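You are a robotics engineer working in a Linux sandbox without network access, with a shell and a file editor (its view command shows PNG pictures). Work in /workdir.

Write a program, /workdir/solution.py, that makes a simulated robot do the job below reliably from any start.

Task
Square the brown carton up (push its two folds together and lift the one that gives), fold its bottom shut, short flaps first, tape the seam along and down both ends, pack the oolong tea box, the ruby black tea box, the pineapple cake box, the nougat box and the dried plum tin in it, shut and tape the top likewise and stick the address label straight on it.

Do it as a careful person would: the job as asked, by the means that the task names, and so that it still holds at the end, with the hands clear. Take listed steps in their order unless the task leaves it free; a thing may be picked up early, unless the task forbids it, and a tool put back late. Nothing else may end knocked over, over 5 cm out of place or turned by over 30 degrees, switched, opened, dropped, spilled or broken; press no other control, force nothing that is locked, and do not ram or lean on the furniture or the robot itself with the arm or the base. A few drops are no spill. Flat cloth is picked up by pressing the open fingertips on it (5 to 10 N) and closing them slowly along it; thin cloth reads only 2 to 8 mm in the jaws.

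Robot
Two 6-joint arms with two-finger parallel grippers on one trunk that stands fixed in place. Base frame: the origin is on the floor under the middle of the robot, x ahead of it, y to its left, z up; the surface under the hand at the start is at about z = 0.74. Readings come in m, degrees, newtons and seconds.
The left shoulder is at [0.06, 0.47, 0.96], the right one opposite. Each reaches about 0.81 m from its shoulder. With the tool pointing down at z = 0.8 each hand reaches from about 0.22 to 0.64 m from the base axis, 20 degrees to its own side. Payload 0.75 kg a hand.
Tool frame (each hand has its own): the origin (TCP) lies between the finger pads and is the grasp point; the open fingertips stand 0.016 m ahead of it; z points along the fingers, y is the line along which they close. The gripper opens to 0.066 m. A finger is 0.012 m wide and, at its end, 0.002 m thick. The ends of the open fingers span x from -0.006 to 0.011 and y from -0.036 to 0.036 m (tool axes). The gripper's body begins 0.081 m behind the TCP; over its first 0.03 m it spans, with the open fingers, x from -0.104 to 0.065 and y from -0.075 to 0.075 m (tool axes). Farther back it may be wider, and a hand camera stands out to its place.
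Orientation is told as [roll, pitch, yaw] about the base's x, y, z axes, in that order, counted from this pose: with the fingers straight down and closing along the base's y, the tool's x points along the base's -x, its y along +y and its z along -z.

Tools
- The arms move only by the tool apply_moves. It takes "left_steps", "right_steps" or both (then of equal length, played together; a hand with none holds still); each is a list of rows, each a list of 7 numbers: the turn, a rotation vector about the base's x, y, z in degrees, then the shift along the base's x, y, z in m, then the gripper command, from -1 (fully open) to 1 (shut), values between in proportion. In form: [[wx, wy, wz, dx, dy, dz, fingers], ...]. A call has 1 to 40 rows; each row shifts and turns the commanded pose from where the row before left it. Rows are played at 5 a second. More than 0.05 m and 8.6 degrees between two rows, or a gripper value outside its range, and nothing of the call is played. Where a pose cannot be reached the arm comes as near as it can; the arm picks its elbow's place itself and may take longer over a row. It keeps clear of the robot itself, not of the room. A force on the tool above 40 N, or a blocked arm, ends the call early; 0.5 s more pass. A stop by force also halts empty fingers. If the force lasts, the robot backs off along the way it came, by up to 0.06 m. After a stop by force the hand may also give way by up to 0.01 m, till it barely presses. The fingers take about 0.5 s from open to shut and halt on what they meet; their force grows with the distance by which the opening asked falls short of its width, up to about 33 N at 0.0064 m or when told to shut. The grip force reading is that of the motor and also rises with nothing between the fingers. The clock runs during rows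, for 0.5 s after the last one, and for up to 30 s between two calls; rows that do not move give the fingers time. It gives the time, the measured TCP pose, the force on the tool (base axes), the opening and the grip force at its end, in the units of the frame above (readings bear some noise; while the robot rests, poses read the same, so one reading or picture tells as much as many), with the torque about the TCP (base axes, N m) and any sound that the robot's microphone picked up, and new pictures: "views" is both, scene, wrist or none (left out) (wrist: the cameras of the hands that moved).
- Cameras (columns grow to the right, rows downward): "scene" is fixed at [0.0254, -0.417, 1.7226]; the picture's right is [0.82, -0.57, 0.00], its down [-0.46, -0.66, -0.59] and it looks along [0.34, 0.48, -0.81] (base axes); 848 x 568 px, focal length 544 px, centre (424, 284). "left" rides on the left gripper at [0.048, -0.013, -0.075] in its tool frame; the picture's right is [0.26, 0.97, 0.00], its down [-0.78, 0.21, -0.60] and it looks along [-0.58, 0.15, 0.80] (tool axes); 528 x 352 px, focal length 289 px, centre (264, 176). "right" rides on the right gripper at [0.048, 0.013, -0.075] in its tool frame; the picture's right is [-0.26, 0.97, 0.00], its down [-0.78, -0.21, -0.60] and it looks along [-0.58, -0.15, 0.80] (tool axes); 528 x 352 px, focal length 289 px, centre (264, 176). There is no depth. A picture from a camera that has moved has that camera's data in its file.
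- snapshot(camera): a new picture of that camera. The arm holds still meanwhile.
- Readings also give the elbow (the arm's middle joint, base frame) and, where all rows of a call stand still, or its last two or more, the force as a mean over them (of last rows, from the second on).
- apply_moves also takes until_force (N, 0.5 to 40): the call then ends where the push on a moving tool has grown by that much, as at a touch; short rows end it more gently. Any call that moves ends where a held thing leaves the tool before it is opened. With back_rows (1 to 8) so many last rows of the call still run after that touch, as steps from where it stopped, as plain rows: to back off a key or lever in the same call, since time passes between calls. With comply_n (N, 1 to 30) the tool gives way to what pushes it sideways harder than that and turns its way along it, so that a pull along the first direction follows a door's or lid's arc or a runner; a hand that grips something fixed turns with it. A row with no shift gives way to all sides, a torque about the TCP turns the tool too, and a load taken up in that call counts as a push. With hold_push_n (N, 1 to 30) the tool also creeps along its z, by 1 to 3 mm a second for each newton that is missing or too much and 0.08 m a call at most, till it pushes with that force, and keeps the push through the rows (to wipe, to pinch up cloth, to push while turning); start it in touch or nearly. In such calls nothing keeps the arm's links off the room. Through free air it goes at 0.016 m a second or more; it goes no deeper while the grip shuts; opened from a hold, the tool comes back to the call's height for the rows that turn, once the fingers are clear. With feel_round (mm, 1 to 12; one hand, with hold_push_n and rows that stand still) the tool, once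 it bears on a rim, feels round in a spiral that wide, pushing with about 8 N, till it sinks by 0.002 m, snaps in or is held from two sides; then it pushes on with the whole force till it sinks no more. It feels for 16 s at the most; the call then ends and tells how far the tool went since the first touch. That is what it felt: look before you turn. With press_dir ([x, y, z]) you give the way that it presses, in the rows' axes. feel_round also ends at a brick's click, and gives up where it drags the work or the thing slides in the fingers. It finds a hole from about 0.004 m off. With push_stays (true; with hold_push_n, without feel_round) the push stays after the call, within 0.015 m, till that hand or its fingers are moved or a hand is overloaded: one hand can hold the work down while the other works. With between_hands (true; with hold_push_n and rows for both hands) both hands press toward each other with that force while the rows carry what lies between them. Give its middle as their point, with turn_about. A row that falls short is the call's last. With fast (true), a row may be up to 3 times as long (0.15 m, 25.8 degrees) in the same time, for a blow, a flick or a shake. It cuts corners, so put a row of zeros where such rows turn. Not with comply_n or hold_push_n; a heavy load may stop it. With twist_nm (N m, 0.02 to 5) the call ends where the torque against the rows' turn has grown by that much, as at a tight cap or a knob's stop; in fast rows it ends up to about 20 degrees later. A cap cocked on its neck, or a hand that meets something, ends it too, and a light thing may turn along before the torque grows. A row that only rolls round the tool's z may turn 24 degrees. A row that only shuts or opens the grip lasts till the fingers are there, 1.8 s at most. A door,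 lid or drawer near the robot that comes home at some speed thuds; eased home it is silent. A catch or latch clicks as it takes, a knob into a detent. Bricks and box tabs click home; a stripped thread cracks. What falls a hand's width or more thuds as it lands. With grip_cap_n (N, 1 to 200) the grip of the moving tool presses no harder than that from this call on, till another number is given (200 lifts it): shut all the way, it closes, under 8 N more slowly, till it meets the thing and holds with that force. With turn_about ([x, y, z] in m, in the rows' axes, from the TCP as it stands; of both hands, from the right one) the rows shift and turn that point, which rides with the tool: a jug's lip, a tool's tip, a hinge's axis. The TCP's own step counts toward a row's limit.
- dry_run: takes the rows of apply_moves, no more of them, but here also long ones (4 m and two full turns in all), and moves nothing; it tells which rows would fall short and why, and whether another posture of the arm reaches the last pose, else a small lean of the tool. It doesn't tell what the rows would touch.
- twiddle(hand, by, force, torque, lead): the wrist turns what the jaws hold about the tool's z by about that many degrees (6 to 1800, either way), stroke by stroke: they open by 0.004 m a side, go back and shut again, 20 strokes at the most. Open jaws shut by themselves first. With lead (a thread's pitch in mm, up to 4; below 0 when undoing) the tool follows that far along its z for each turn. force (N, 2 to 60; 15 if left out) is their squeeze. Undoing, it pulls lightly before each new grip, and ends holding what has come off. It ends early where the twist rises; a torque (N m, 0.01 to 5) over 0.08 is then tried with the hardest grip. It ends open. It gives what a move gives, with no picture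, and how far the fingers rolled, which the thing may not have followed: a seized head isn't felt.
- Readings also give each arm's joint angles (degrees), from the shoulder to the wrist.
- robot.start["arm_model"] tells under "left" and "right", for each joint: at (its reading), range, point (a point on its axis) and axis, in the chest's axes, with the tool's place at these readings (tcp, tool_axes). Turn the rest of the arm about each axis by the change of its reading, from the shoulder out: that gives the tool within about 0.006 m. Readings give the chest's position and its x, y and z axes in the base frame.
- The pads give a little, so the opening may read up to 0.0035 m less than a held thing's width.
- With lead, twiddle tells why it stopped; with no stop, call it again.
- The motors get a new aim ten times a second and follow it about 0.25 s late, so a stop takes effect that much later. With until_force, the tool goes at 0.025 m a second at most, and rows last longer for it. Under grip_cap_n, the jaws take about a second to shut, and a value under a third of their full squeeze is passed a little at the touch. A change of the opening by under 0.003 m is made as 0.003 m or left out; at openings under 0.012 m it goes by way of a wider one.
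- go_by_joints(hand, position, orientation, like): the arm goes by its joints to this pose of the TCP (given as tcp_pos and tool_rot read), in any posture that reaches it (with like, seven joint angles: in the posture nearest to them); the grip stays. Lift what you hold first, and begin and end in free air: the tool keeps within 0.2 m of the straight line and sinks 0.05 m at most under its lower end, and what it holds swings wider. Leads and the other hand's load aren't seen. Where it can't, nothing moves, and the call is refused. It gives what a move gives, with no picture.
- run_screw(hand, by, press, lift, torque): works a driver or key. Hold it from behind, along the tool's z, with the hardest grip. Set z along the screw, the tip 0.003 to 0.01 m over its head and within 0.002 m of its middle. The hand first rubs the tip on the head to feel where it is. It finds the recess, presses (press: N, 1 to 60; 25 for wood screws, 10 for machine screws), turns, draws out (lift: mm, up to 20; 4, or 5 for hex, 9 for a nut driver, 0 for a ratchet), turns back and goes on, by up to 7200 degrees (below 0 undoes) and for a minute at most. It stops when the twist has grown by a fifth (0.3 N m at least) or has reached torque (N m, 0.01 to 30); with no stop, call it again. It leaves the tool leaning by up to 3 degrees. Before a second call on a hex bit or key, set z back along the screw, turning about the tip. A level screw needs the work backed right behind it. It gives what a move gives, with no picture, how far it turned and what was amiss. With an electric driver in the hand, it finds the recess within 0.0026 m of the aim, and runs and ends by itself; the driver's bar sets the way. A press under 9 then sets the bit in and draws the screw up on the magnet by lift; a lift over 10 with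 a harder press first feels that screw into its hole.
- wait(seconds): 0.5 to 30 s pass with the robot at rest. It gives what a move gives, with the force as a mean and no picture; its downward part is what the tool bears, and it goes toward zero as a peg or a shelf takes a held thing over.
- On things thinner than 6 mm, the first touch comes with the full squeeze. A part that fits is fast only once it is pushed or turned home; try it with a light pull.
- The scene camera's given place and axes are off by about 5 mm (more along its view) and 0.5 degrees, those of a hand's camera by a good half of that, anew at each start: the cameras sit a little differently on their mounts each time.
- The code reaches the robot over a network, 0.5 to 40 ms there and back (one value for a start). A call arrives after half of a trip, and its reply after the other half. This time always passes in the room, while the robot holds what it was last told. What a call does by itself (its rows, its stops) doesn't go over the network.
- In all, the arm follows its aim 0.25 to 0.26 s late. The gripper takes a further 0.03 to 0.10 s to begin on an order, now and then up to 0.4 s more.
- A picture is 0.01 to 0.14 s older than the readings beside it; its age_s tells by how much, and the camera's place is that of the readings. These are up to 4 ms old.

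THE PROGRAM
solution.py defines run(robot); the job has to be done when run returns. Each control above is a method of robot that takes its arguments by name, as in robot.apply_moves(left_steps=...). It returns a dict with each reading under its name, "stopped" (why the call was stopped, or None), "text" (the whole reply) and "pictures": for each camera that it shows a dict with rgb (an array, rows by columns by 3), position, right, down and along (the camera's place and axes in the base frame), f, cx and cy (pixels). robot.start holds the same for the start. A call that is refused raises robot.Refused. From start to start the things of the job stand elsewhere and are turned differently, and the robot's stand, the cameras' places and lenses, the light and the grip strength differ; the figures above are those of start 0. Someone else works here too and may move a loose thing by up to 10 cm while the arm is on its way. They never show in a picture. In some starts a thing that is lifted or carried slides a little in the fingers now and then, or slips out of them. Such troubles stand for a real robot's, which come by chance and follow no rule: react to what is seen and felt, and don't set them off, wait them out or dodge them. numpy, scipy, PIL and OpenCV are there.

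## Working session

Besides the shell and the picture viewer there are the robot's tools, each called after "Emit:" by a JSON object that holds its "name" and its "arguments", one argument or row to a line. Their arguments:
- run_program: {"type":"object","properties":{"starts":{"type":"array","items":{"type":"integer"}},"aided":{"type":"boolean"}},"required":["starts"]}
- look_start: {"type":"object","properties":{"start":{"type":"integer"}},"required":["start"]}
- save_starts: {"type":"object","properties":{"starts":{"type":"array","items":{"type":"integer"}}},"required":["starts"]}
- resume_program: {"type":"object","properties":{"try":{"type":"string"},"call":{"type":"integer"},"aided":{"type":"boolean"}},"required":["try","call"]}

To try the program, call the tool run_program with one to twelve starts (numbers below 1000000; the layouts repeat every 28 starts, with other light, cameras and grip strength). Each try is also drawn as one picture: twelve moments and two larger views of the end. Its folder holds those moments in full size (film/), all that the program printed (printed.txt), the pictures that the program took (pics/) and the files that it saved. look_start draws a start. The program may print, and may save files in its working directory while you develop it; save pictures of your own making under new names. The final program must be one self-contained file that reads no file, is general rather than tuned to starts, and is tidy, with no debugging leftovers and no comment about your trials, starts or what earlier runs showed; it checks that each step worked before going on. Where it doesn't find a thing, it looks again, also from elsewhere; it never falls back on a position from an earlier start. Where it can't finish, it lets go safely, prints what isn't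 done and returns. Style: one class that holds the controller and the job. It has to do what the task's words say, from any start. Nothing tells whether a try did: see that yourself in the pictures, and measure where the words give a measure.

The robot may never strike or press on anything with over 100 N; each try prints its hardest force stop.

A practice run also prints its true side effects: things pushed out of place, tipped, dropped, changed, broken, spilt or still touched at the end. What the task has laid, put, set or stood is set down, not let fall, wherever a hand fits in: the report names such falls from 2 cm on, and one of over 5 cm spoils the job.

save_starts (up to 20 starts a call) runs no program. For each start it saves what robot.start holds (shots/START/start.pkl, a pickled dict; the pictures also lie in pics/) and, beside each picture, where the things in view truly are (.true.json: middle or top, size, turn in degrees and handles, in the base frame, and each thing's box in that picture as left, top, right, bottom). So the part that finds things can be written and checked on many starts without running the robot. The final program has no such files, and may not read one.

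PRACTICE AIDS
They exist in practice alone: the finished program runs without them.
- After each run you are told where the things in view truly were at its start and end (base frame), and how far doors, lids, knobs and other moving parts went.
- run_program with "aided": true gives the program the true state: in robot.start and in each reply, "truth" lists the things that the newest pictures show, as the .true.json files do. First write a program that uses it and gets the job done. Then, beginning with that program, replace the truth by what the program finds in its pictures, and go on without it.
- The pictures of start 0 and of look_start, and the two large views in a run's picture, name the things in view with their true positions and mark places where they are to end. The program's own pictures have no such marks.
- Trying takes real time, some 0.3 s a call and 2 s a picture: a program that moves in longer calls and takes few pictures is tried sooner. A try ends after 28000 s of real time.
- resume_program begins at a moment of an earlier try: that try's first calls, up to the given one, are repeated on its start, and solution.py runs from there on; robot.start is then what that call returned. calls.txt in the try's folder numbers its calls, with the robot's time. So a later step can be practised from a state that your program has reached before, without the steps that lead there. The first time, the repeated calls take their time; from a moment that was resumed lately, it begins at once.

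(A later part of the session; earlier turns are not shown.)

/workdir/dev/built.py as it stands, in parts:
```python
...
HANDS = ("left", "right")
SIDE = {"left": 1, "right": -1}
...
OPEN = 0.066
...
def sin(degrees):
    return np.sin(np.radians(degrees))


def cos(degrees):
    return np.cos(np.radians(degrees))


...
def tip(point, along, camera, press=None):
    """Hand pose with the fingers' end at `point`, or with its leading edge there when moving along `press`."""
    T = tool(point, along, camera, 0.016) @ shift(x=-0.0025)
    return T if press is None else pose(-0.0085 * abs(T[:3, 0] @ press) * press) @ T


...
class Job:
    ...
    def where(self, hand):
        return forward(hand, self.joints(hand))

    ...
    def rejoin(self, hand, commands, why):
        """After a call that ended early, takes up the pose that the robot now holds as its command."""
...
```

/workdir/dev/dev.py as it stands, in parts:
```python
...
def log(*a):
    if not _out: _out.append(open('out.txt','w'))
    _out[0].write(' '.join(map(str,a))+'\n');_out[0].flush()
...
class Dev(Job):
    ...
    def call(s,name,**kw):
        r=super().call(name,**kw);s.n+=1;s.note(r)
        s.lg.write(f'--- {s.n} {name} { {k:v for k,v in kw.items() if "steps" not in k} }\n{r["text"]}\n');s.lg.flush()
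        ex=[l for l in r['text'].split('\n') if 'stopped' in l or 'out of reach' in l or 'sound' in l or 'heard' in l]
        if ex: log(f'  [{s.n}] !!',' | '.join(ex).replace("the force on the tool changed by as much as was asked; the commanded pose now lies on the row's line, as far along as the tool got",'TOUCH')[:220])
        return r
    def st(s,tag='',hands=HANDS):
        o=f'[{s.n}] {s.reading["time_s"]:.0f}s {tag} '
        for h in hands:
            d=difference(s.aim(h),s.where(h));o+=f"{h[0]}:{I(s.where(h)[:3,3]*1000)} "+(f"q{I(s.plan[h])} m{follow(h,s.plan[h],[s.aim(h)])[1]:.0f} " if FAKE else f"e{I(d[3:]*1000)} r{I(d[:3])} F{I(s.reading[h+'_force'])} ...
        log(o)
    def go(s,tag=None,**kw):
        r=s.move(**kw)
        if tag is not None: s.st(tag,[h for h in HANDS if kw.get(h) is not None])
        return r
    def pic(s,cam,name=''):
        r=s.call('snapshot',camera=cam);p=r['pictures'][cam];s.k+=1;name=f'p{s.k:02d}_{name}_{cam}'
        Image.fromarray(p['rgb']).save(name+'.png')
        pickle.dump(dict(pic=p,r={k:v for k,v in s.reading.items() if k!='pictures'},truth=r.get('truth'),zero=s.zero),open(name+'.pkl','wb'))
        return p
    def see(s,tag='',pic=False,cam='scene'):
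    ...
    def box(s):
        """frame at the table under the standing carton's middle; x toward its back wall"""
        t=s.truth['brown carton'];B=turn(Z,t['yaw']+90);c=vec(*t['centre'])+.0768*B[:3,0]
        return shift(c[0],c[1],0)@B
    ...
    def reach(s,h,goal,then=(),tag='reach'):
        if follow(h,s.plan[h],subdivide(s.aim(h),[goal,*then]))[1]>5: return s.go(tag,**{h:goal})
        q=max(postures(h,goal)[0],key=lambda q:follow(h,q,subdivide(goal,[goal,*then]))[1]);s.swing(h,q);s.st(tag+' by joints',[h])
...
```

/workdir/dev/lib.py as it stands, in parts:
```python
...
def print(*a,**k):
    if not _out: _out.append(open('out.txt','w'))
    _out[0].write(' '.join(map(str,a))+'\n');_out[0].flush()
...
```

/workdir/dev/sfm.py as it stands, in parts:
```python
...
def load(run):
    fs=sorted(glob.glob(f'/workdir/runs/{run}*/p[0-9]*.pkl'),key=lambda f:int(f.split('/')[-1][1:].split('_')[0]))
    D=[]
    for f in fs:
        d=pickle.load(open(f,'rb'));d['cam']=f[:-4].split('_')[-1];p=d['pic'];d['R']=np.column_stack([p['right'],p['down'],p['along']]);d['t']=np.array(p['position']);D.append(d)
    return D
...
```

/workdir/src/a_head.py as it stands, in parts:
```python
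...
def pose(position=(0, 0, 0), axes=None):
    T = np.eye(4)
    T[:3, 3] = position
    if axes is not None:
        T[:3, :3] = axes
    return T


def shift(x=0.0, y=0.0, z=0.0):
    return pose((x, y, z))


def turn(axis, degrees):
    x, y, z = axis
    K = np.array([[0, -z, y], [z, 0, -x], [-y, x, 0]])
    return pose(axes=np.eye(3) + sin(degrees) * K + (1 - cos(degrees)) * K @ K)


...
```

```bash
cd /workdir && cat dev/dev.py && cat solution.py && cat build.sh show.sh && ls runs | tail -15
```

```text
import sys,os,pickle,time
sys.path.insert(0,'/workdir/dev')
from built import *
from PIL import Image
np.set_printoptions(precision=4,suppress=True,linewidth=200)
_out=[]
def log(*a):
    if not _out: _out.append(open('out.txt','w'))
    _out[0].write(' '.join(map(str,a))+'\n');_out[0].flush()
def I(a): return '('+','.join(str(int(round(x))) for x in a)+')'
FAKE=bool(os.environ.get('FAKE'))
GUN='red tape gun';GC=vec(-.1415,.0505,0);GH=vec(-.2346,.0323,0)
class Dev(Job):
    def __init__(s,robot,state=None):
        s.n=0;s.k=0;s.truth={};s.say=None;s.verbose=True
        super().__init__(robot)
        if state:
            d=pickle.load(open(state if state[0]=='/' else f'/workdir/runs/{state}.pkl','rb'));s.__dict__.update(d['job']);s.k=0
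        s.lg=open('log.txt','w');s.note(robot.start)
    def note(s,r):
        if r.get('truth'): s.truth={**s.truth,**{t['name']:t for t in r['truth']}};s.fresh={t['name'] for t in r['truth']}
    def save(s,name):
        j={k:v for k,v in s.__dict__.items() if k not in('robot','lg','reading','told')}
        pickle.dump(dict(job=j,n=s.n,r={k:v for k,v in s.reading.items() if k!='pictures'},truth=s.truth),open(f'st_{name}.pkl','wb'));log('SAVED',name,'call',s.n)
    def call(s,name,**kw):
        r=super().call(name,**kw);s.n+=1;s.note(r)
        s.lg.write(f'--- {s.n} {name} { {k:v for k,v in kw.items() if "steps" not in k} }\n{r["text"]}\n');s.lg.flush()
        ex=[l for l in r['text'].split('\n') if 'stopped' in l or 'out of reach' in l or 'sound' in l or 'heard' in l]
        if ex: log(f'  [{s.n}] !!',' | '.join(ex).replace("the force on the tool changed by as much as was asked; the commanded pose now lies on the row's line, as far along as the tool got",'TOUCH')[:220])
        return r
    def st(s,tag='',hands=HANDS):
        o=f'[{s.n}] {s.reading["time_s"]:.0f}s {tag} '
        for h in hands:
            d=difference(s.aim(h),s.where(h));o+=f"{h[0]}:{I(s.where(h)[:3,3]*1000)} "+(f"q{I(s.plan[h])} m{follow(h,s.plan[h],[s.aim(h)])[1]:.0f} " if FAKE else f"e{I(d[3:]*1000)} r{I(d[:3])} F{I(s.reading[h+'_force'])} w{s.width(h)*1000:.0f} ")
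        log(o)
    def go(s,tag=None,**kw):
        r=s.move(**kw)
        if tag is not None: s.st(tag,[h for h in HANDS if kw.get(h) is not None])
        return r
    def pic(s,cam,name=''):
        r=s.call('snapshot',camera=cam);p=r['pictures'][cam];s.k+=1;name=f'p{s.k:02d}_{name}_{cam}'
        Image.fromarray(p['rgb']).save(name+'.png')
        pickle.dump(dict(pic=p,r={k:v for k,v in s.reading.items() if k!='pictures'},truth=r.get('truth'),zero=s.zero),open(name+'.pkl','wb'))
        return p
    def see(s,tag='',pic=False,cam='scene'):
        s.pic(cam) if pic else s.call('snapshot',camera=cam)
        if FAKE: return
        o='';old=s.__dict__.setdefault('told',{})
        for n,t in sorted(s.truth.items()):
            if n not in s.fresh or n==GUN or 'inside' in n: continue
            if 'now' in t:
                if abs(t['now']-old.get(n,90 if 'wall' in n else 0))>1.5: o+=f"{''.join(w[0] for w in n.replace('back','K').split()[2:])}={t['now']:.0f} ";old[n]=t['now']
            elif 'centre' in t:
                v=vec(*t['centre'],t['yaw']/1000,t.get('tilt',0)/1000)
                if n not in old and n!='brown carton': old[n]=v
                if np.abs(v-old.get(n,0)).max()>.0015: o+=f"{n.split()[-2] if 'box' in n else n.split()[-1]}{I(v*1000)} ";old[n]=v
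        o+=s.gunsay() if getattr(s,'armed',0) else ''
        if o: log('     ',tag,o)
    def box(s):
        """frame at the table under the standing carton's middle; x toward its back wall"""
        t=s.truth['brown carton'];B=turn(Z,t['yaw']+90);c=vec(*t['centre'])+.0768*B[:3,0]
        return shift(c[0],c[1],0)@B
    def gunpose(s,h='right'):
        t=s.truth[GUN];c=vec(*t['centre']);hd=vec(*t['handles'][0]);T=s.where(h)
        G0=(T@s.gin)[:3,:3] if getattr(s,'gin',None) is not None else np.column_stack([T[:3,2],T[:3,1],-T[:3,0]])
        vr=lambda w:Rotation.from_rotvec(w,degrees=True).as_matrix()
        def f(w):
            G=vr(w)@G0;e=wrap(np.degrees(np.arctan2(G[1,0],G[0,0]))-t['yaw'])
            return np.r_[(G@(GC-GH)-(c-hd))/.0005,(np.degrees(np.arccos(np.clip(G[2,2],-1,1)))-t['tilt'])/.4,e*np.hypot(G[0,0],G[1,0])/.4*(abs(G[2,0])<.9),w/8]
        G=vr(least_squares(f,np.zeros(3)).x)@G0;G=pose((c-G@GC+hd-G@GH)/2,G);s.gin=inverse(T)@G
        return G
    def gunsay(s):
        if FAKE or GUN not in s.fresh: return 'no gun'
        G=s.gunpose();Gi=s.gin;B=getattr(s,'B',np.eye(4));L=inverse(B)@G
        return f"GUN {I(L[:3,3]*1000)} phi={np.degrees(np.arctan2(-L[2,0],L[1,0])):.0f} bank={np.degrees(np.arcsin(L[2,2])):.0f} skew={np.degrees(np.arcsin(-L[1,2])):.0f} | b={np.degrees(np.arctan2(-Gi[0,0],Gi[2,0])):.0f} p={np.degrees(np.arcsin(Gi[1,0])):.1f} in{I(Gi[:3,3]*1000)}"
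    def reach(s,h,goal,then=(),tag='reach'):
        if follow(h,s.plan[h],subdivide(s.aim(h),[goal,*then]))[1]>5: return s.go(tag,**{h:goal})
        q=max(postures(h,goal)[0],key=lambda q:follow(h,q,subdivide(goal,[goal,*then]))[1]);s.swing(h,q);s.st(tag+' by joints',[h])
def gunframe(p,phi):
    """gun pose in a carton frame for travel toward -y"""
    return pose(p,np.column_stack([vec(0,cos(phi),-sin(phi)),vec(0,sin(phi),cos(phi)),X]))
import sys; sys.path.insert(0,'/workdir/dev')
from dev import *
def run(robot):
    b=Dev(robot,'042_start0/st_free');b.see();L=.1135
    home=pose((.492,-.218,.769))@turn(Z,3)@pose(-GC)
    b.go('clear',left=shift(0,.2,.05)@b.aim('left'),right=shift(z=.08)@b.aim('right'))
    g=b.gin;grip=inverse(g)[:3,3];beta=np.degrees(np.arctan2(-g[0,0],g[2,0]))
    nose=(0.008,0,-.029)
    def lay(bank,be,dz=0):
        return shift(z=dz)@home@turn_about(nose,Y,90-bank)@inverse(turn(Y,beta-be)@g)
    b.go('hang',right=[lay(25,beta,.06)]);b.see(pic=True)
    b.go('touch',right=[lay(25,beta,0)],speed=.05);b.see()
    for k in (.25,.5,.75,1):
        b.go('lay',right=[lay(25+65*k,beta+(42-beta)*k)],speed=.06);b.see()
    b.see(pic=True);b.jaws(right=OPEN);b.go('off',right=[shift(z=.08)@b.aim('right')],speed=.08);b.see();b.armed=0;b.save('gunhome')
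    B=b.box();b.opening.update(left=OPEN,right=OPEN)
    def grab(h,C,a,gap):
        s=SIDE[h];p=40*cos(a)
        return C@turn(Y,a)@tip((0,s*(L+gap),0),(0,-s*cos(p),-sin(p)),Z,-s*Y)
    C=B@shift(z=.866);U=shift(.37,0,.95);D=shift(.37,0,.79)
    P={h:[grab(h,C,0,-.008)]+[grab(h,U,-a,-.008) for a in range(0,181,10)]+[grab(h,D,-180,-.008)] for h in HANDS}
    for h in HANDS: b.reach(h,shift(z=.08)@grab(h,C,0,.04),[grab(h,C,0,.025)]+P[h])
    b.go('near',**{h:grab(h,C,0,.02) for h in HANDS})
    b.go('squeeze',**{h:P[h][0] for h in HANDS},speed=.03);b.see(pic=True)
    b.go('lift',**{h:P[h][1] for h in HANDS},speed=.06);b.see()
    b.go('half',**{h:P[h][2:11] for h in HANDS},spin=25);b.see(pic=True)
    b.go('full',**{h:P[h][11:20] for h in HANDS},spin=25);b.see(pic=True)
    b.go('down',**{h:P[h][20] for h in HANDS},speed=.06);b.see(pic=True)
    b.go('release',**{h:[grab(h,D,-180,.02),shift(z=.16)@grab(h,D,-180,.03)] for h in HANDS},speed=.08);b.see();b.save('turned')
    t=b.truth['brown carton inside'];B=shift(.37,0,0) if FAKE else shift(*t['centre'][:2],0)@turn(Z,wrap(t['yaw']+90,180));log(t);Hh=.845
    b.B=B
    short=lambda h,d,z:B@tip((0,SIDE[h]*(.11-d),Hh+z),(0,-SIDE[h]*cos(62),-sin(62)),-Z)
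    b.go('over',**{h:short(h,.035,.11) for h in HANDS})
    for d,z in((.035,.058),(-.02,.05),(-.045,.025),(-.052,-.025)):
        b.go('short',**{h:short(h,d,z) for h in HANDS},speed=.05);b.see()
    b.call('wait',seconds=4);b.see(pic=True)
    b.opening.update(left=0,right=0)
    b.go('up',**{h:[short(h,-.06,.03),short(h,-.06,.11)] for h in HANDS});b.see()
    lng=lambda h,d,z:B@tip((SIDE[h]*(.075-d),SIDE[h]*.01,Hh+z),(0,-SIDE[h]*cos(45),-sin(45)),-Z)
    b.go('over',**{h:lng(h,.03,.11) for h in HANDS})
    for d,z in((.03,.055),(-.02,.05),(-.045,.025),(-.052,-.025)):
        b.go('long',**{h:lng(h,d,z) for h in HANDS},speed=.05);b.see()
    b.call('wait',seconds=4);b.see(pic=True)
    b.go('up',**{h:[lng(h,-.06,.03),lng(h,-.06,.12),shift(0,SIDE[h]*.2,0)@lng(h,.075,.15)] for h in HANDS});b.see(pic=True);b.save('splayed')
#!/bin/bash
cd /workdir; cat $(ls src/*.py | sort) > dev/built.py
#!/bin/bash
# show.sh x0 y0 x1 y1 cols width : log + cropped montage of newest run's scene pictures
cd /workdir; d=$(ls -d runs/* | tail -1); echo $d; cut -c1-${CW:-250} $d/out.txt; tail -${PT:-4} $d/printed.txt
python3 - "$@" <<P
import sys,glob
from PIL import Image,ImageDraw
x0,y0,x1,y1,cols,w=map(int,sys.argv[1:7]);fs=sorted(glob.glob('$d/p[0-9]*.png'));h=w*(y1-y0)//(x1-x0)
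M=Image.new('RGB',(w*cols,h*max(1,-(-len(fs)//cols))))
for i,f in enumerate(fs):
    im=Image.open(f);im=im.crop((x0,y0,x1,y1)).resize((w,h),Image.LANCZOS) if 'scene' in f else im.resize((w,min(h,w*2//3)),Image.LANCZOS)
    ImageDraw.Draw(im).text((3,3),f.split('/')[-1],fill=(255,255,0));M.paste(im,(w*(i%cols),h*(i//cols)))
M.save('v/m.png')
P
029_start0
030_start0
031_start0
032_start0
033_start0
034_start0
035_start0
036_start0
037_start0
038_start0
039_start0
040_start0
041_start0
042_start0
043_start0
```

```bash
cd /workdir && cat runs/043_start0/out.txt && ./show.sh 200 100 700 480 3 420 >/dev/null; grep -n -A22 '^--- 1[5-9] ' runs/043_start0/log.txt | head -90
```

```text
       carton(319,-17,866,-89,90) Kbf=90 fbf=90 lbf=90 rbf=90 GUN (16,-128,900) phi=40 bank=2 skew=3 | b=-23 p=-6.7 in(81,-59,224)
[293] 474s clear l:(287,170,1032) e(0,0,1) r(0,0,0) F(2,-4,0) w0 r:(365,-444,1158) e(-2,-3,1) r(0,-1,0) F(0,0,-7) w23 
[294] 477s hang r:(549,-236,1032) e(-2,-1,-2) r(0,1,0) F(-4,-3,-5) w22 
       GUN (251,-82,801) phi=83 bank=17 skew=-7 | b=-30 p=-1.6 in(113,-34,215)
[296] 480s touch r:(550,-234,984) e(-1,1,10) r(0,-2,1) F(0,0,6) w22 
       GUN (264,-79,758) phi=83 bank=20 skew=-8 | b=-29 p=-1.9 in(110,-34,217)
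[298] 481s lay r:(488,-238,945) e(-1,0,5) r(0,-1,1) F(5,3,-2) w22 
       GUN (271,-74,763) phi=78 bank=41 skew=-5 | b=-8 p=-0.2 in(28,-29,241)
[300] 483s lay r:(437,-243,892) e(-3,-3,4) r(0,-1,0) F(1,0,1) w22 
       GUN (265,-76,768) phi=70 bank=59 skew=-6 | b=10 p=0.3 in(-44,-27,237)
[302] 485s lay r:(406,-246,831) e(0,-3,5) r(0,-1,0) F(1,1,1) w22 
       GUN (258,-78,772) phi=51 bank=76 skew=-5 | b=27 p=0.2 in(-107,-29,214)
[304] 487s lay r:(397,-241,769) e(5,2,13) r(2,-2,0) F(-5,-4,13) w22 
       GUN (252,-77,777) phi=-15 bank=87 skew=1 | b=42 p=0.1 in(-156,-30,175)
       GUN (252,-77,777) phi=-15 bank=87 skew=1 | b=42 p=0.1 in(-156,-30,175)
[308] 491s off r:(390,-243,843) e(-2,0,6) r(1,-1,0) F(0,-1,-3) w66 
       GUN (252,-79,769) phi=-0 bank=90 skew=0 | b=41 p=-0.5 in(-103,-32,230)
SAVED gunhome call 309
[310] 496s reach l:(393,159,953) e(0,1,-2) r(0,0,0) F(1,-1,2) w66 
[311] 501s reach r:(399,-190,959) e(0,-1,5) r(0,0,0) F(0,1,2) w66 
[312] 502s near l:(392,137,875) e(-1,0,1) r(0,0,0) F(1,0,2) w66 r:(397,-170,879) e(-2,-1,5) r(-1,0,-1) F(1,0,2) w66 
[313] 504s squeeze l:(398,116,871) e(4,7,-3) r(1,-1,0) F(-4,11,1) w66 r:(401,-146,878) e(3,-6,3) r(-1,-1,-1) F(-4,-10,2) w66 
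       carton(319,-13,866,-89,90) 
[315] 506s lift l:(372,127,956) e(2,2,-2) r(0,0,0) F(-1,-1,-3) w66 r:(369,-126,965) e(-1,-1,6) r(-1,0,0) F(0,0,-4) w66 
       carton(319,-6,866,-89,90) 
[317] 512s half l:(373,121,950) e(1,0,0) r(0,0,0) F(-4,1,2) w66 r:(374,-123,958) e(1,-2,8) r(2,0,-1) F(-3,-1,3) w66 
       carton(323,-5,866,-88,90) 
[319] 518s full l:(369,121,962) e(-1,-1,-1) r(0,0,0) F(5,-1,-1) w66 r:(369,-121,968) e(-1,0,6) r(2,1,1) F(5,2,-1) w66 
       carton(327,-7,866,-87,90) 
  [321] !! stopped in row 10 (right hand): the force on the tool passed its limit at 47 N (the readings are from after the stop); the commanded pose is now the measured one
[321] 521s down l:(377,123,878) e(0,0,0) r(0,0,0) F(-1,1,-2) w66 r:(390,-116,933) e(0,0,0) r(0,0,0) F(-3,-1,5) w66 
       carton(350,-3,865,-87,89) ftf=-14 
  [323] !! stopped in row 8 (right hand): the force on the tool passed its limit at 42 N (the readings are from after the stop); the commanded pose is now the measured one
[323] 523s release l:(374,140,845) e(0,0,0) r(0,0,0) F(0,1,-2) w66 r:(399,-126,923) e(0,0,0) r(0,0,0) F(-3,0,5) w66 
       carton(363,-5,868,-86,90) ftf=-9 
SAVED turned call 324
```

View /workdir/v/m.png

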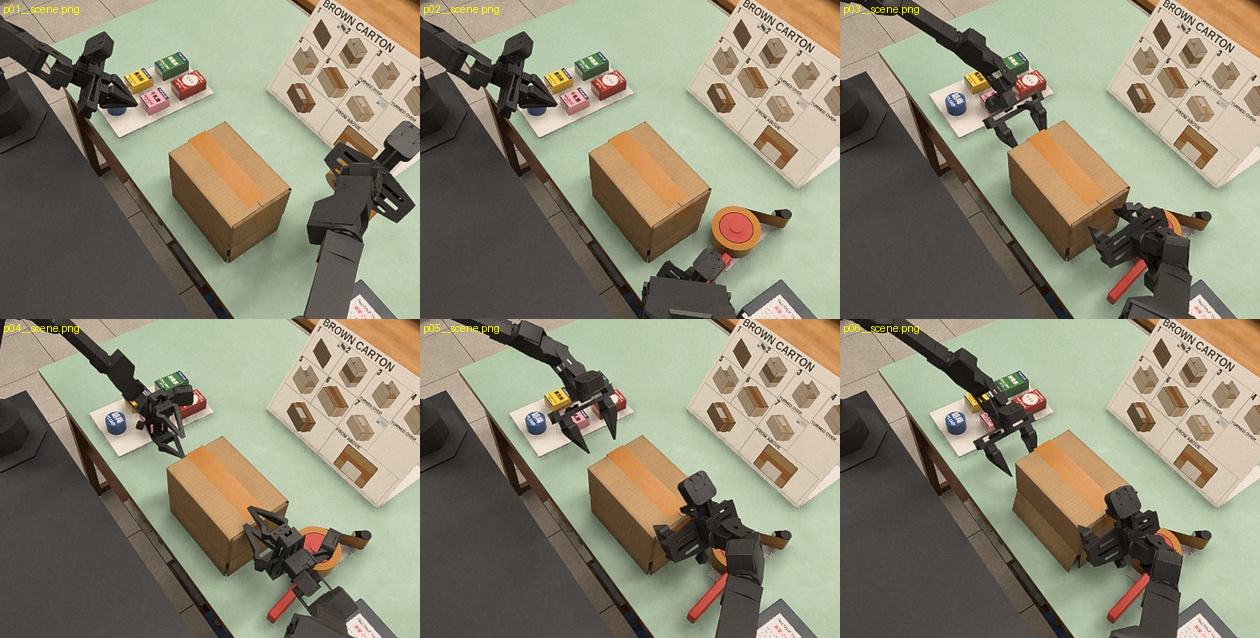

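```bash
cd /workdir && cat > solution.py <<'E'
import sys; sys.path.insert(0,'/workdir/dev')
from dev import *
def run(robot):
    b=Dev(robot,'043_start0/st_gunhome');b.see();L=.1135
    b.opening.update(left=OPEN,right=OPEN)
    def grab(h,C,a,gap,p0):
        s=SIDE[h];p=p0*cos(a)
        return C@turn(Y,a)@tip((0,s*(L+gap),0),(0,-s*cos(p),-sin(p)),Z,-s*Y)
    first=True
    for p0,pen in ((40,.008),(40,.018),(20,.008),(20,.018)):
        B=b.box();C=B@shift(z=.866)
        if first:
            for h in HANDS: b.reach(h,shift(z=.08)@grab(h,C,0,.04,p0),[grab(h,C,0,.025,p0)])
        first=False
        b.go('near',**{h:grab(h,C,0,.02,p0) for h in HANDS})
        b.go(f'squeeze {p0} {pen}',**{h:grab(h,C,0,-pen,p0) for h in HANDS},speed=.03);b.see()
        for z in (.012,.03):
            b.go('lift',**{h:grab(h,shift(z=z)@C,0,-pen,p0) for h in HANDS},speed=.03);b.see()
        b.pic('scene')
        b.go('down',**{h:grab(h,C,0,-pen,p0) for h in HANDS},speed=.03);b.see()
        b.go('off',**{h:grab(h,C,0,.02,p0) for h in HANDS});b.see()
E
python3 dev/fake.py 043_start0 309 2>&1 | tail -30
```

```text
[311] 491s reach l:(392,159,947) q(-26,11,112,-62,50,-77) m59 
[312] 491s reach r:(391,-194,948) q(21,10,112,61,56,74) m60 
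[313] 491s near l:(391,137,867) q(-29,22,114,-75,44,-62) m48 r:(391,-172,867) q(24,21,115,72,48,59) m49 
[314] 491s squeeze 40 0.008 l:(396,107,871) q(-32,24,110,-75,42,-65) m46 r:(395,-141,872) q(27,23,112,72,46,62) m47 
[316] 491s lift l:(396,106,901) q(-32,22,110,-73,42,-68) m48 r:(395,-141,900) q(27,21,112,71,47,65) m49 
[318] 491s lift l:(395,106,919) q(-32,20,109,-70,43,-72) m50 r:(394,-141,918) q(27,19,111,68,48,69) m51 
[321] 491s down l:(391,109,867) q(-32,24,110,-75,42,-65) m46 r:(390,-144,867) q(27,23,112,72,46,62) m47 
[323] 491s off l:(394,139,882) q(-29,22,114,-75,44,-62) m48 r:(393,-174,881) q(24,21,115,72,48,59) m49 
[325] 491s near l:(394,139,882) q(-29,22,114,-75,44,-62) m48 r:(393,-174,881) q(24,21,115,72,48,59) m49 
[326] 491s squeeze 40 0.018 l:(396,97,871) q(-33,24,109,-75,41,-66) m46 r:(395,-131,872) q(29,23,111,73,45,63) m47 
[328] 491s lift l:(396,96,901) q(-33,23,109,-73,41,-69) m47 r:(394,-131,900) q(29,22,111,71,46,66) m48 
[330] 491s lift l:(395,96,919) q(-33,21,108,-70,42,-73) m49 r:(394,-131,918) q(29,19,110,68,47,70) m51 
[333] 491s down l:(392,99,867) q(-33,24,109,-75,41,-66) m46 r:(390,-134,867) q(29,23,111,73,45,63) m47 
[335] 491s off l:(394,139,882) q(-29,22,114,-75,44,-62) m48 r:(393,-174,881) q(24,21,115,72,48,59) m49 
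[337] 491s near l:(393,139,863) q(-24,30,118,-100,60,-34) m40 r:(393,-175,863) q(19,30,118,94,64,35) m40 
[338] 491s squeeze 20 0.008 l:(396,106,866) q(-28,31,115,-103,58,-35) m39 r:(396,-142,866) q(23,31,116,97,62,36) m39 
[340] 491s lift l:(392,108,889) q(-28,29,115,-101,57,-37) m41 r:(392,-144,889) q(23,29,116,96,61,38) m41 
[342] 491s lift l:(396,106,912) q(-28,26,115,-100,57,-41) m44 r:(396,-142,911) q(23,26,116,94,61,41) m44 
[345] 491s down l:(395,106,868) q(-28,31,115,-103,58,-35) m39 r:(395,-142,868) q(23,31,116,97,62,36) m39 
[347] 491s off l:(394,138,877) q(-24,30,118,-100,60,-34) m40 r:(394,-174,877) q(19,30,118,94,64,35) m40 
[349] 491s near l:(394,138,877) q(-24,30,118,-100,60,-34) m40 r:(394,-174,877) q(19,30,118,94,64,35) m40 
[350] 491s squeeze 20 0.018 l:(396,96,867) q(-29,31,114,-103,57,-36) m39 r:(396,-132,867) q(24,31,115,98,61,36) m39 
[352] 491s lift l:(392,98,890) q(-29,30,114,-102,56,-38) m40 r:(391,-134,889) q(24,29,115,97,60,38) m41 
[354] 491s lift l:(396,96,913) q(-29,27,114,-100,56,-41) m43 r:(395,-132,912) q(24,26,115,95,60,41) m44 
[357] 491s down l:(395,96,868) q(-29,31,114,-103,57,-36) m39 r:(395,-132,868) q(24,31,115,98,61,36) m39 
[359] 491s off l:(394,138,877) q(-24,30,118,-100,60,-34) m40 r:(394,-174,877) q(19,30,118,94,64,35) m40 
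```

Emit:
{"name": "resume_program", "arguments": {
  "try": "043_start0",
  "call": 309,
  "aided": true
}}

```text
start 0: the program ran to its end; ended at 534 s after 51 calls; force stops 0; side effects: none; picture: runs/044_start0/film.png
truly, at the start (base frame, m): brown carton middle [0.47, 0.155, 0.742], turned -90.0 degrees; oolong tea box middle [0.555, 0.452, 0.766], turned -92.0 degrees; brown carton inside top [0.425, 0.155, 0.818], turned -90.0 degrees; ruby black tea box middle [0.551, 0.358, 0.766], turned -92.0 degrees; pineapple cake box middle [0.442, 0.456, 0.764], turned -92.0 degrees; nougat box middle [0.438, 0.362, 0.764], turned -92.0 degrees; dried plum tin middle [0.343, 0.413, 0.766], turned -92.0 degrees; address label middle [0.419, -0.387, 0.815], turned -91.0 degrees; label feeder middle [0.445, -0.388, 0.777], turned -91.0 degrees; white parts board middle [0.455, 0.409, 0.743], turned -92.0 degrees; brown carton left bottom flap middle [0.385, 0.19, 0.748], turned to 0.0 degrees (shut 90.0, open 0.0); brown carton front bottom flap middle [0.381, 0.155, 0.742], turned to 0.0 degrees (shut 90.0, open 0.0); brown carton left wall middle [0.47, 0.19, 0.748], turned to 2.0 degrees (shut 90.0, open 0.0); red tape gun middle [0.492, -0.218, 0.769], turned 3.0 degrees; brown carton left top flap middle [0.555, 0.19, 0.748], turned to 0.0 degrees (shut 90.0, open 0.0); brown carton front top flap middle [0.559, 0.155, 0.742], turned to 0.0 degrees (shut 90.0, open 0.0)
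truly, at the end (base frame, m): brown carton middle [0.32, -0.004, 0.866], turned -89.0 degrees; oolong tea box middle [0.555, 0.452, 0.766], turned -92.0 degrees; brown carton inside top [0.397, -0.003, 0.911], turned -89.0 degrees; ruby black tea box middle [0.551, 0.358, 0.766], turned -92.0 degrees; pineapple cake box middle [0.442, 0.456, 0.764], turned -92.0 degrees; nougat box middle [0.438, 0.362, 0.764], turned -92.0 degrees; dried plum tin middle [0.343, 0.413, 0.766], turned -92.0 degrees; address label middle [0.419, -0.387, 0.815], turned -91.0 degrees; brown carton right wall middle [0.399, -0.114, 0.866], turned to 89.9 degrees (shut 90.0, open 0.0); brown carton right bottom flap middle [0.398, -0.076, 0.913], turned to 89.9 degrees (shut 90.0, open 0.0); brown carton left bottom flap middle [0.395, 0.071, 0.913], turned to 89.9 degrees (shut 90.0, open 0.0); brown carton right top flap middle [0.399, -0.115, 0.782], turned to -0.3 degrees (shut 90.0, open 0.0); red tape gun middle [0.485, -0.207, 0.769], turned 10.0 degrees; brown carton front bottom flap middle [0.358, -0.003, 0.917], turned to 90.2 degrees (shut 90.0, open 0.0); brown carton back bottom flap middle [0.435, -0.002, 0.917], turned to 90.2 degrees (shut 90.0, open 0.0); brown carton back wall middle [0.474, -0.001, 0.866], turned to 90.1 degrees (shut 90.0, open 0.0)
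truly, parts that move: brown carton left bottom flap turns from 90 (shut) to 0 (open) degrees: 0 at the start, 0 to 90 on the way, 89.9 at the end; brown carton front bottom flap turns from 90 (shut) to 0 (open) degrees: 0 at the start, 0 to 90.3 on the way, 90.2 at the end; brown carton left wall turns from 90 (shut) to 0 (open) degrees: 2 at the start, 2 to 2 on the way, 2 at the end; brown carton left top flap turns from 90 (shut) to 0 (open) degrees: 0 at the start, 0 to 0 on the way, 0 at the end; brown carton front top flap turns from 90 (shut) to 0 (open) degrees: 0 at the start, 0 to 1.4 on the way, 1.2 at the end; brown carton right bottom flap turns from 90 (shut) to 0 (open) degrees: 90 at the start, 89.9 to 90 on the way, 89.9 at the end; brown carton back bottom flap turns from 90 (shut) to 0 (open) degrees: 90.2 at the start, 90.2 to 90.2 on the way, 90.2 at the end; brown carton right wall turns from 90 (shut) to 0 (open) degrees: 89.9 at the start, 89.9 to 89.9 on the way, 89.9 at the end
```

```bash
cd /workdir && ./show.sh 200 100 700 480 2 500
```

```text
runs/044_start0
       carton(319,-17,866,-89,90) Kbf=90 fbf=90 lbf=90 rbf=90 
[311] 496s reach l:(393,158,953) e(0,1,-1) r(0,0,0) F(2,0,1) w66 
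[312] 501s reach r:(397,-189,958) e(-1,-1,3) r(0,0,-1) F(1,1,2) w66 
[313] 503s near l:(392,138,875) e(-1,1,1) r(0,0,0) F(1,1,2) w66 r:(397,-169,879) e(-2,-1,4) r(0,0,-1) F(1,0,2) w66 
[314] 504s squeeze 40 0.008 l:(397,115,870) e(3,6,-4) r(1,0,0) F(-4,11,1) w66 r:(401,-147,877) e(3,-6,3) r(-1,-1,-1) F(-4,-11,1) w66 
       carton(319,-14,866,-89,90) 
[316] 505s lift l:(397,115,881) e(3,6,-5) r(1,0,0) F(-1,8,-3) w66 r:(400,-146,889) e(2,-6,3) r(-1,-1,-1) F(1,-8,-3) w66 
[318] 507s lift l:(397,115,901) e(3,6,-3) r(0,0,0) F(0,6,-3) w66 r:(398,-147,908) e(0,-6,3) r(-1,-1,0) F(0,-8,-4) w66 
[321] 509s down l:(396,115,872) e(2,6,-2) r(1,0,0) F(2,6,2) w66 r:(398,-146,877) e(0,-6,3) r(-1,-1,-1) F(1,-6,2) w66 
[323] 510s off l:(394,138,874) e(1,1,0) r(0,0,0) F(3,-3,-2) w66 r:(398,-168,881) e(0,0,6) r(0,-1,-1) F(4,3,-2) w66 
[325] 510s near l:(394,141,874) e(0,1,0) r(0,0,0) F(4,-4,-3) w66 r:(399,-165,881) e(0,0,6) r(-1,0,-1) F(-5,-2,1) w66 
[326] 512s squeeze 40 0.018 l:(404,118,866) e(9,16,-8) r(2,-1,0) F(-5,23,2) w66 r:(408,-143,875) e(9,-15,1) r(-2,-2,-1) F(-3,-22,2) w66 
       carton(319,-10,868,-89,90) 
[328] 513s lift l:(403,118,878) e(9,16,-9) r(2,-1,0) F(-2,20,-3) w66 r:(408,-143,885) e(9,-15,-2) r(-2,-2,-1) F(0,-20,-3) w66 
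[330] 515s lift l:(403,118,896) e(9,16,-9) r(2,-1,0) F(-1,21,-4) w66 r:(407,-143,903) e(8,-15,-1) r(-2,-2,-1) F(-1,-21,-4) w66 
[333] 517s down l:(402,118,867) e(8,16,-7) r(2,-1,0) F(1,18,2) w66 r:(407,-143,875) e(8,-16,1) r(-2,-2,-1) F(2,-18,3) w66 
[335] 518s off l:(392,141,874) e(-2,1,0) r(0,0,0) F(4,-2,-2) w66 r:(398,-165,879) e(-1,0,5) r(0,0,-1) F(4,3,-3) w66 
       carton(319,-11,866,-89,90) 
[337] 519s near l:(393,143,869) e(-1,1,0) r(0,0,0) F(1,-1,3) w66 r:(398,-161,876) e(-1,1,7) r(0,0,-1) F(2,1,2) w66 
[338] 520s squeeze 20 0.008 l:(398,123,866) e(4,8,-3) r(1,0,1) F(-4,13,2) w66 r:(402,-140,873) e(4,-6,4) r(-1,-1,-1) F(-4,-13,2) w66 
       carton(319,-7,866,-89,90) 
[340] 522s lift l:(397,122,877) e(3,8,-4) r(1,0,0) F(4,8,-3) w66 r:(400,-140,884) e(3,-6,3) r(-1,0,-1) F(4,-8,-2) w66 
[342] 523s lift l:(396,122,894) e(3,7,-5) r(1,0,0) F(-1,13,-4) w66 r:(401,-140,903) e(3,-6,4) r(-1,-1,-1) F(-1,-14,-4) w66 
[345] 525s down l:(398,122,866) e(5,7,-3) r(1,0,0) F(-5,14,2) w66 r:(403,-140,874) e(5,-6,4) r(-1,-1,-1) F(-3,-14,2) w66 
[347] 526s off l:(393,143,868) e(0,0,-1) r(0,0,0) F(4,-2,-3) w66 r:(397,-162,875) e(-1,0,6) r(0,-1,-1) F(4,1,-4) w66 
[349] 526s near l:(391,145,867) e(-2,-1,-2) r(0,0,0) F(4,-3,-4) w66 r:(399,-158,876) e(0,1,7) r(0,0,-1) F(-4,-1,2) w66 
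[350] 528s squeeze 20 0.018 l:(403,125,861) e(9,18,-8) r(2,0,1) F(-6,29,2) w66 r:(407,-138,870) e(9,-17,1) r(-1,-1,-2) F(-4,-28,2) w66 
       carton(320,-4,869,-89,90) 
[352] 529s lift l:(403,125,872) e(9,17,-9) r(2,0,1) F(4,23,-5) w66 r:(408,-138,881) e(10,-17,0) r(-1,-1,-2) F(6,-23,-2) w66 
[354] 531s lift l:(402,125,891) e(9,18,-8) r(2,-1,1) F(-3,27,-4) w66 r:(409,-137,898) e(11,-16,-1) r(-2,-2,-2) F(0,-27,-2) w66 
[357] 533s down l:(403,125,862) e(9,18,-7) r(1,-1,1) F(-4,27,1) w66 r:(410,-137,871) e(12,-16,2) r(-1,-1,-3) F(-3,-26,3) w66 
[359] 534s off l:(390,147,869) e(-4,1,0) r(0,0,0) F(4,-2,-4) w66 r:(400,-158,876) e(1,1,7) r(0,0,-1) F(4,2,-3) w66 
       carton(320,-4,866,-89,90) 
```

View /workdir/v/m.png

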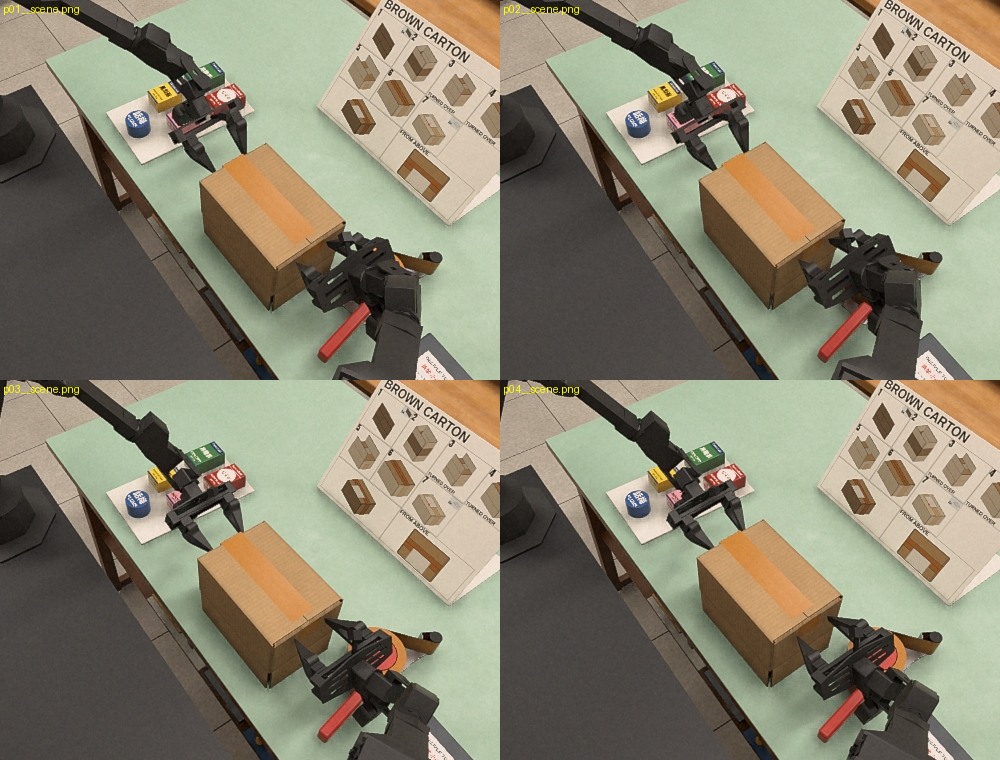

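```bash
cd /workdir && python3 - <<'E'
import pickle,glob
for f in sorted(glob.glob('runs/044_start0/p0*.pkl')):
    d=pickle.load(open(f,'rb'))
    print(f,[(t['name'],t.get('centre') or t.get('top')) for t in d['truth'] if 'carton' in t['name']])
E
```

```text
runs/044_start0/p01__scene.pkl [('brown carton', [0.32, -0.014, 0.866]), ('brown carton inside', [0.396, -0.012, 0.911]), ('brown carton right wall', [0.399, -0.124, 0.866]), ('brown carton right bottom flap', [0.398, -0.086, 0.913]), ('brown carton left bottom flap', [0.395, 0.061, 0.913]), ('brown carton right top flap', [0.399, -0.124, 0.782]), ('brown carton front bottom flap', [0.358, -0.013, 0.917]), ('brown carton back bottom flap', [0.435, -0.011, 0.917]), ('brown carton back wall', [0.473, -0.01, 0.866])]
runs/044_start0/p02__scene.pkl [('brown carton', [0.32, -0.011, 0.867]), ('brown carton inside', [0.397, -0.009, 0.912]), ('brown carton right wall', [0.4, -0.121, 0.868]), ('brown carton right bottom flap', [0.399, -0.083, 0.915]), ('brown carton left bottom flap', [0.395, 0.065, 0.914]), ('brown carton right top flap', [0.4, -0.122, 0.783]), ('brown carton back bottom flap', [0.436, -0.008, 0.918]), ('brown carton front bottom flap', [0.358, -0.01, 0.918]), ('brown carton front top flap', [0.321, -0.012, 0.779])]
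runs/044_start0/p03__scene.pkl [('brown carton', [0.319, -0.007, 0.867]), ('brown carton inside', [0.396, -0.006, 0.911]), ('brown carton right wall', [0.398, -0.117, 0.867]), ('brown carton right bottom flap', [0.397, -0.079, 0.914]), ('brown carton left bottom flap', [0.395, 0.068, 0.913]), ('brown carton right top flap', [0.398, -0.118, 0.782]), ('brown carton back bottom flap', [0.435, -0.005, 0.917]), ('brown carton front bottom flap', [0.357, -0.006, 0.917]), ('brown carton front top flap', [0.32, -0.007, 0.778])]
runs/044_start0/p04__scene.pkl [('brown carton', [0.32, -0.005, 0.869]), ('brown carton inside', [0.397, -0.002, 0.913]), ('brown carton right wall', [0.4, -0.115, 0.871]), ('brown carton right bottom flap', [0.399, -0.076, 0.917]), ('brown carton left bottom flap', [0.395, 0.071, 0.914]), ('brown carton right top flap', [0.4, -0.117, 0.786]), ('brown carton back bottom flap', [0.436, -0.001, 0.919]), ('brown carton front bottom flap', [0.359, -0.003, 0.919]), ('brown carton front top flap', [0.321, -0.007, 0.78])]
```

```bash
cd /workdir && cat > solution.py <<'E'
import sys; sys.path.insert(0,'/workdir/dev')
from dev import *
def run(robot):
    b=Dev(robot,'043_start0/st_gunhome');b.see();L=.1135
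    b.opening.update(left=OPEN,right=OPEN)
    def grab(h,C,gap,p,az=0):
        s=SIDE[h]
        T=turn(Z,az*s)@tip((0,0,0),(0,-s*cos(p),-sin(p)),Z,-s*Y)
        if az: T=pose(-T[:3,1]*.033*np.sign(T[1,1]*-s))@T
        return C@shift(y=s*(L+gap))@T
    def test(name,pen,p,az=0,w=OPEN,speed=.03,**kw):
        B=b.box();C=B@shift(z=.862);b.opening.update(left=w,right=w)
        b.go('near',**{h:grab(h,C,.02,p,az) for h in HANDS})
        b.go(f'squeeze {name}',**{h:grab(h,C,-pen,p,az) for h in HANDS},speed=.03);b.see()
        if kw:
            rows=[[0,0,0,0,0,0,-1]]*6+[[0,0,0,0,0,.005,-1]]*6
            mid=(C[:3,3]-b.where('right')[:3,3]).tolist()
            r=b.call('apply_moves',left_steps=rows,right_steps=rows,turn_about=mid,**kw);log(r['text'][:600]);b.st('between');b.see(pic=True)
            for h in HANDS: b.rejoin(h,[],'')
        else:
            b.go('lift',**{h:grab(h,shift(z=.03)@C,-pen,p,az) for h in HANDS},speed=speed);b.see(pic=True)
        b.go('down',**{h:grab(h,C,-pen,p,az) for h in HANDS},speed=.03);b.see()
        b.go('off',**{h:grab(h,C,.02,p,az) for h in HANDS});b.see()
    C=b.box()@shift(z=.866)
    for h in HANDS: b.reach(h,shift(z=.08)@grab(h,C,.04,25),[grab(h,C,.025,25)])
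    test('pad',.010,25,az=25)
    test('shut',.010,25,w=0)
    test('fast',.010,25,speed=.2)
    test('between',.002,25,between_hands=True,hold_push_n=12)
E
python3 dev/fake.py 043_start0 309 2>&1 | tail -30 | cut -c1-150
```

```text
[311] 491s reach l:(392,159,944) q(-22,14,118,-85,57,-55) m56 
[312] 491s reach r:(392,-194,945) q(16,15,117,80,63,54) m55 
[313] 491s near l:(412,150,858) q(-30,23,128,-131,43,-24) m44 r:(413,-186,858) q(23,22,129,122,46,26) m48 
[314] 491s squeeze pad l:(418,117,864) q(-34,25,124,-135,40,-24) m40 r:(418,-153,864) q(28,24,126,127,44,26) m46 
[316] 491s lift l:(418,116,910) q(-34,19,124,-131,36,-30) m44 r:(418,-152,909) q(28,18,126,122,41,33) m52 
[318] 491s down l:(417,116,865) q(-34,25,124,-135,40,-24) m40 r:(418,-152,865) q(28,24,126,127,44,26) m46 
[320] 491s off l:(415,150,875) q(-30,23,128,-131,43,-24) m44 r:(416,-186,874) q(23,22,129,122,46,26) m48 
[322] 491s near l:(396,137,864) q(-25,28,118,-96,55,-39) m42 r:(396,-173,863) q(19,28,118,90,59,39) m42 
[323] 491s squeeze shut l:(396,105,864) q(-29,29,114,-98,53,-40) m41 r:(396,-140,864) q(24,29,115,93,57,40) m41 
[325] 491s lift l:(397,104,910) q(-29,25,114,-95,52,-46) m45 r:(396,-140,909) q(24,24,115,89,57,46) m46 
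[327] 491s down l:(395,104,865) q(-29,29,114,-98,53,-40) m41 r:(395,-140,865) q(24,29,115,93,57,40) m41 
[329] 491s off l:(394,138,875) q(-25,28,118,-96,55,-39) m42 r:(394,-174,874) q(19,28,118,90,59,39) m42 
[331] 491s near l:(394,138,875) q(-25,28,118,-96,55,-39) m42 r:(394,-174,874) q(19,28,118,90,59,39) m42 
[332] 491s squeeze fast l:(396,105,864) q(-29,29,114,-98,53,-40) m41 r:(396,-140,864) q(24,29,115,93,57,40) m41 
[334] 491s lift l:(397,104,910) q(-29,25,114,-95,52,-46) m45 r:(396,-140,909) q(24,24,115,89,57,46) m46 
[336] 491s down l:(395,104,865) q(-29,29,114,-98,53,-40) m41 r:(395,-140,865) q(24,29,115,93,57,40) m41 
[338] 491s off l:(394,138,875) q(-25,28,118,-96,55,-39) m42 r:(394,-174,874) q(19,28,118,90,59,39) m42 
[340] 491s near l:(394,138,875) q(-25,28,118,-96,55,-39) m42 r:(394,-174,874) q(19,28,118,90,59,39) m42 
[341] 491s squeeze between l:(396,113,864) q(-28,29,115,-98,53,-40) m41 r:(396,-148,864) q(23,28,116,92,57,40) m42 

[343] 491s between l:(397,113,894) q(-28,29,115,-98,53,-40) m41 r:(395,-148,894) q(23,28,116,92,57,40) m42 
[345] 491s down l:(392,114,867) q(-28,29,115,-98,53,-40) m41 r:(402,-143,872) q(23,28,116,92,57,40) m42 
[347] 491s off l:(395,137,883) q(-25,28,118,-96,55,-39) m42 r:(401,-168,884) q(19,28,118,90,59,39) m42 
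```

Emit:
{"name": "resume_program", "arguments": {
  "try": "043_start0",
  "call": 309,
  "aided": true
}}

```text
start 0: the program ran to its end; ended at 531 s after 39 calls; force stops 0; side effects: none; picture: runs/045_start0/film.png
truly, at the start (base frame, m): brown carton middle [0.47, 0.155, 0.742], turned -90.0 degrees; oolong tea box middle [0.555, 0.452, 0.766], turned -92.0 degrees; brown carton inside top [0.425, 0.155, 0.818], turned -90.0 degrees; ruby black tea box middle [0.551, 0.358, 0.766], turned -92.0 degrees; pineapple cake box middle [0.442, 0.456, 0.764], turned -92.0 degrees; nougat box middle [0.438, 0.362, 0.764], turned -92.0 degrees; dried plum tin middle [0.343, 0.413, 0.766], turned -92.0 degrees; address label middle [0.419, -0.387, 0.815], turned -91.0 degrees; label feeder middle [0.445, -0.388, 0.777], turned -91.0 degrees; white parts board middle [0.455, 0.409, 0.743], turned -92.0 degrees; brown carton left bottom flap middle [0.385, 0.19, 0.748], turned to 0.0 degrees (shut 90.0, open 0.0); brown carton front bottom flap middle [0.381, 0.155, 0.742], turned to 0.0 degrees (shut 90.0, open 0.0); brown carton left wall middle [0.47, 0.19, 0.748], turned to 2.0 degrees (shut 90.0, open 0.0); red tape gun middle [0.492, -0.218, 0.769], turned 3.0 degrees; brown carton left top flap middle [0.555, 0.19, 0.748], turned to 0.0 degrees (shut 90.0, open 0.0); brown carton front top flap middle [0.559, 0.155, 0.742], turned to 0.0 degrees (shut 90.0, open 0.0)
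truly, at the end (base frame, m): brown carton middle [0.322, -0.004, 0.866], turned -88.0 degrees; oolong tea box middle [0.555, 0.452, 0.766], turned -92.0 degrees; brown carton inside top [0.398, -0.002, 0.911], turned -88.0 degrees; ruby black tea box middle [0.551, 0.358, 0.766], turned -92.0 degrees; pineapple cake box middle [0.442, 0.456, 0.764], turned -92.0 degrees; nougat box middle [0.438, 0.362, 0.764], turned -92.0 degrees; dried plum tin middle [0.343, 0.413, 0.766], turned -92.0 degrees; address label middle [0.419, -0.387, 0.815], turned -91.0 degrees; brown carton left wall middle [0.395, 0.11, 0.866], turned to 89.9 degrees (shut 90.0, open 0.0); brown carton right wall middle [0.402, -0.113, 0.866], turned to 89.9 degrees (shut 90.0, open 0.0); brown carton right bottom flap middle [0.4, -0.075, 0.913], turned to 89.9 degrees (shut 90.0, open 0.0); brown carton left bottom flap middle [0.396, 0.072, 0.913], turned to 89.9 degrees (shut 90.0, open 0.0); brown carton right top flap middle [0.402, -0.114, 0.782], turned to -0.3 degrees (shut 90.0, open 0.0); brown carton front bottom flap middle [0.36, -0.003, 0.917], turned to 90.2 degrees (shut 90.0, open 0.0); brown carton back bottom flap middle [0.437, 0.0, 0.917], turned to 90.2 degrees (shut 90.0, open 0.0); brown carton back wall middle [0.475, 0.001, 0.866], turned to 90.1 degrees (shut 90.0, open 0.0)
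truly, parts that move: brown carton left bottom flap turns from 90 (shut) to 0 (open) degrees: 0 at the start, 0 to 90 on the way, 89.9 at the end; brown carton front bottom flap turns from 90 (shut) to 0 (open) degrees: 0 at the start, 0 to 90.3 on the way, 90.2 at the end; brown carton left wall turns from 90 (shut) to 0 (open) degrees: 2 at the start, 2 to 90 on the way, 89.9 at the end; brown carton left top flap turns from 90 (shut) to 0 (open) degrees: 0 at the start, 0 to 0 on the way, 0 at the end; brown carton front top flap turns from 90 (shut) to 0 (open) degrees: 0 at the start, 0 to 0 on the way, 0 at the end; brown carton right wall turns from 90 (shut) to 0 (open) degrees: 89.9 at the start, 89.9 to 89.9 on the way, 89.9 at the end; brown carton right top flap turns from 90 (shut) to 0 (open) degrees: -0.3 at the start, -0.3 to -0.3 on the way, -0.3 at the end; brown carton right bottom flap turns from 90 (shut) to 0 (open) degrees: 90 at the start, 89.9 to 90 on the way, 89.9 at the end
```

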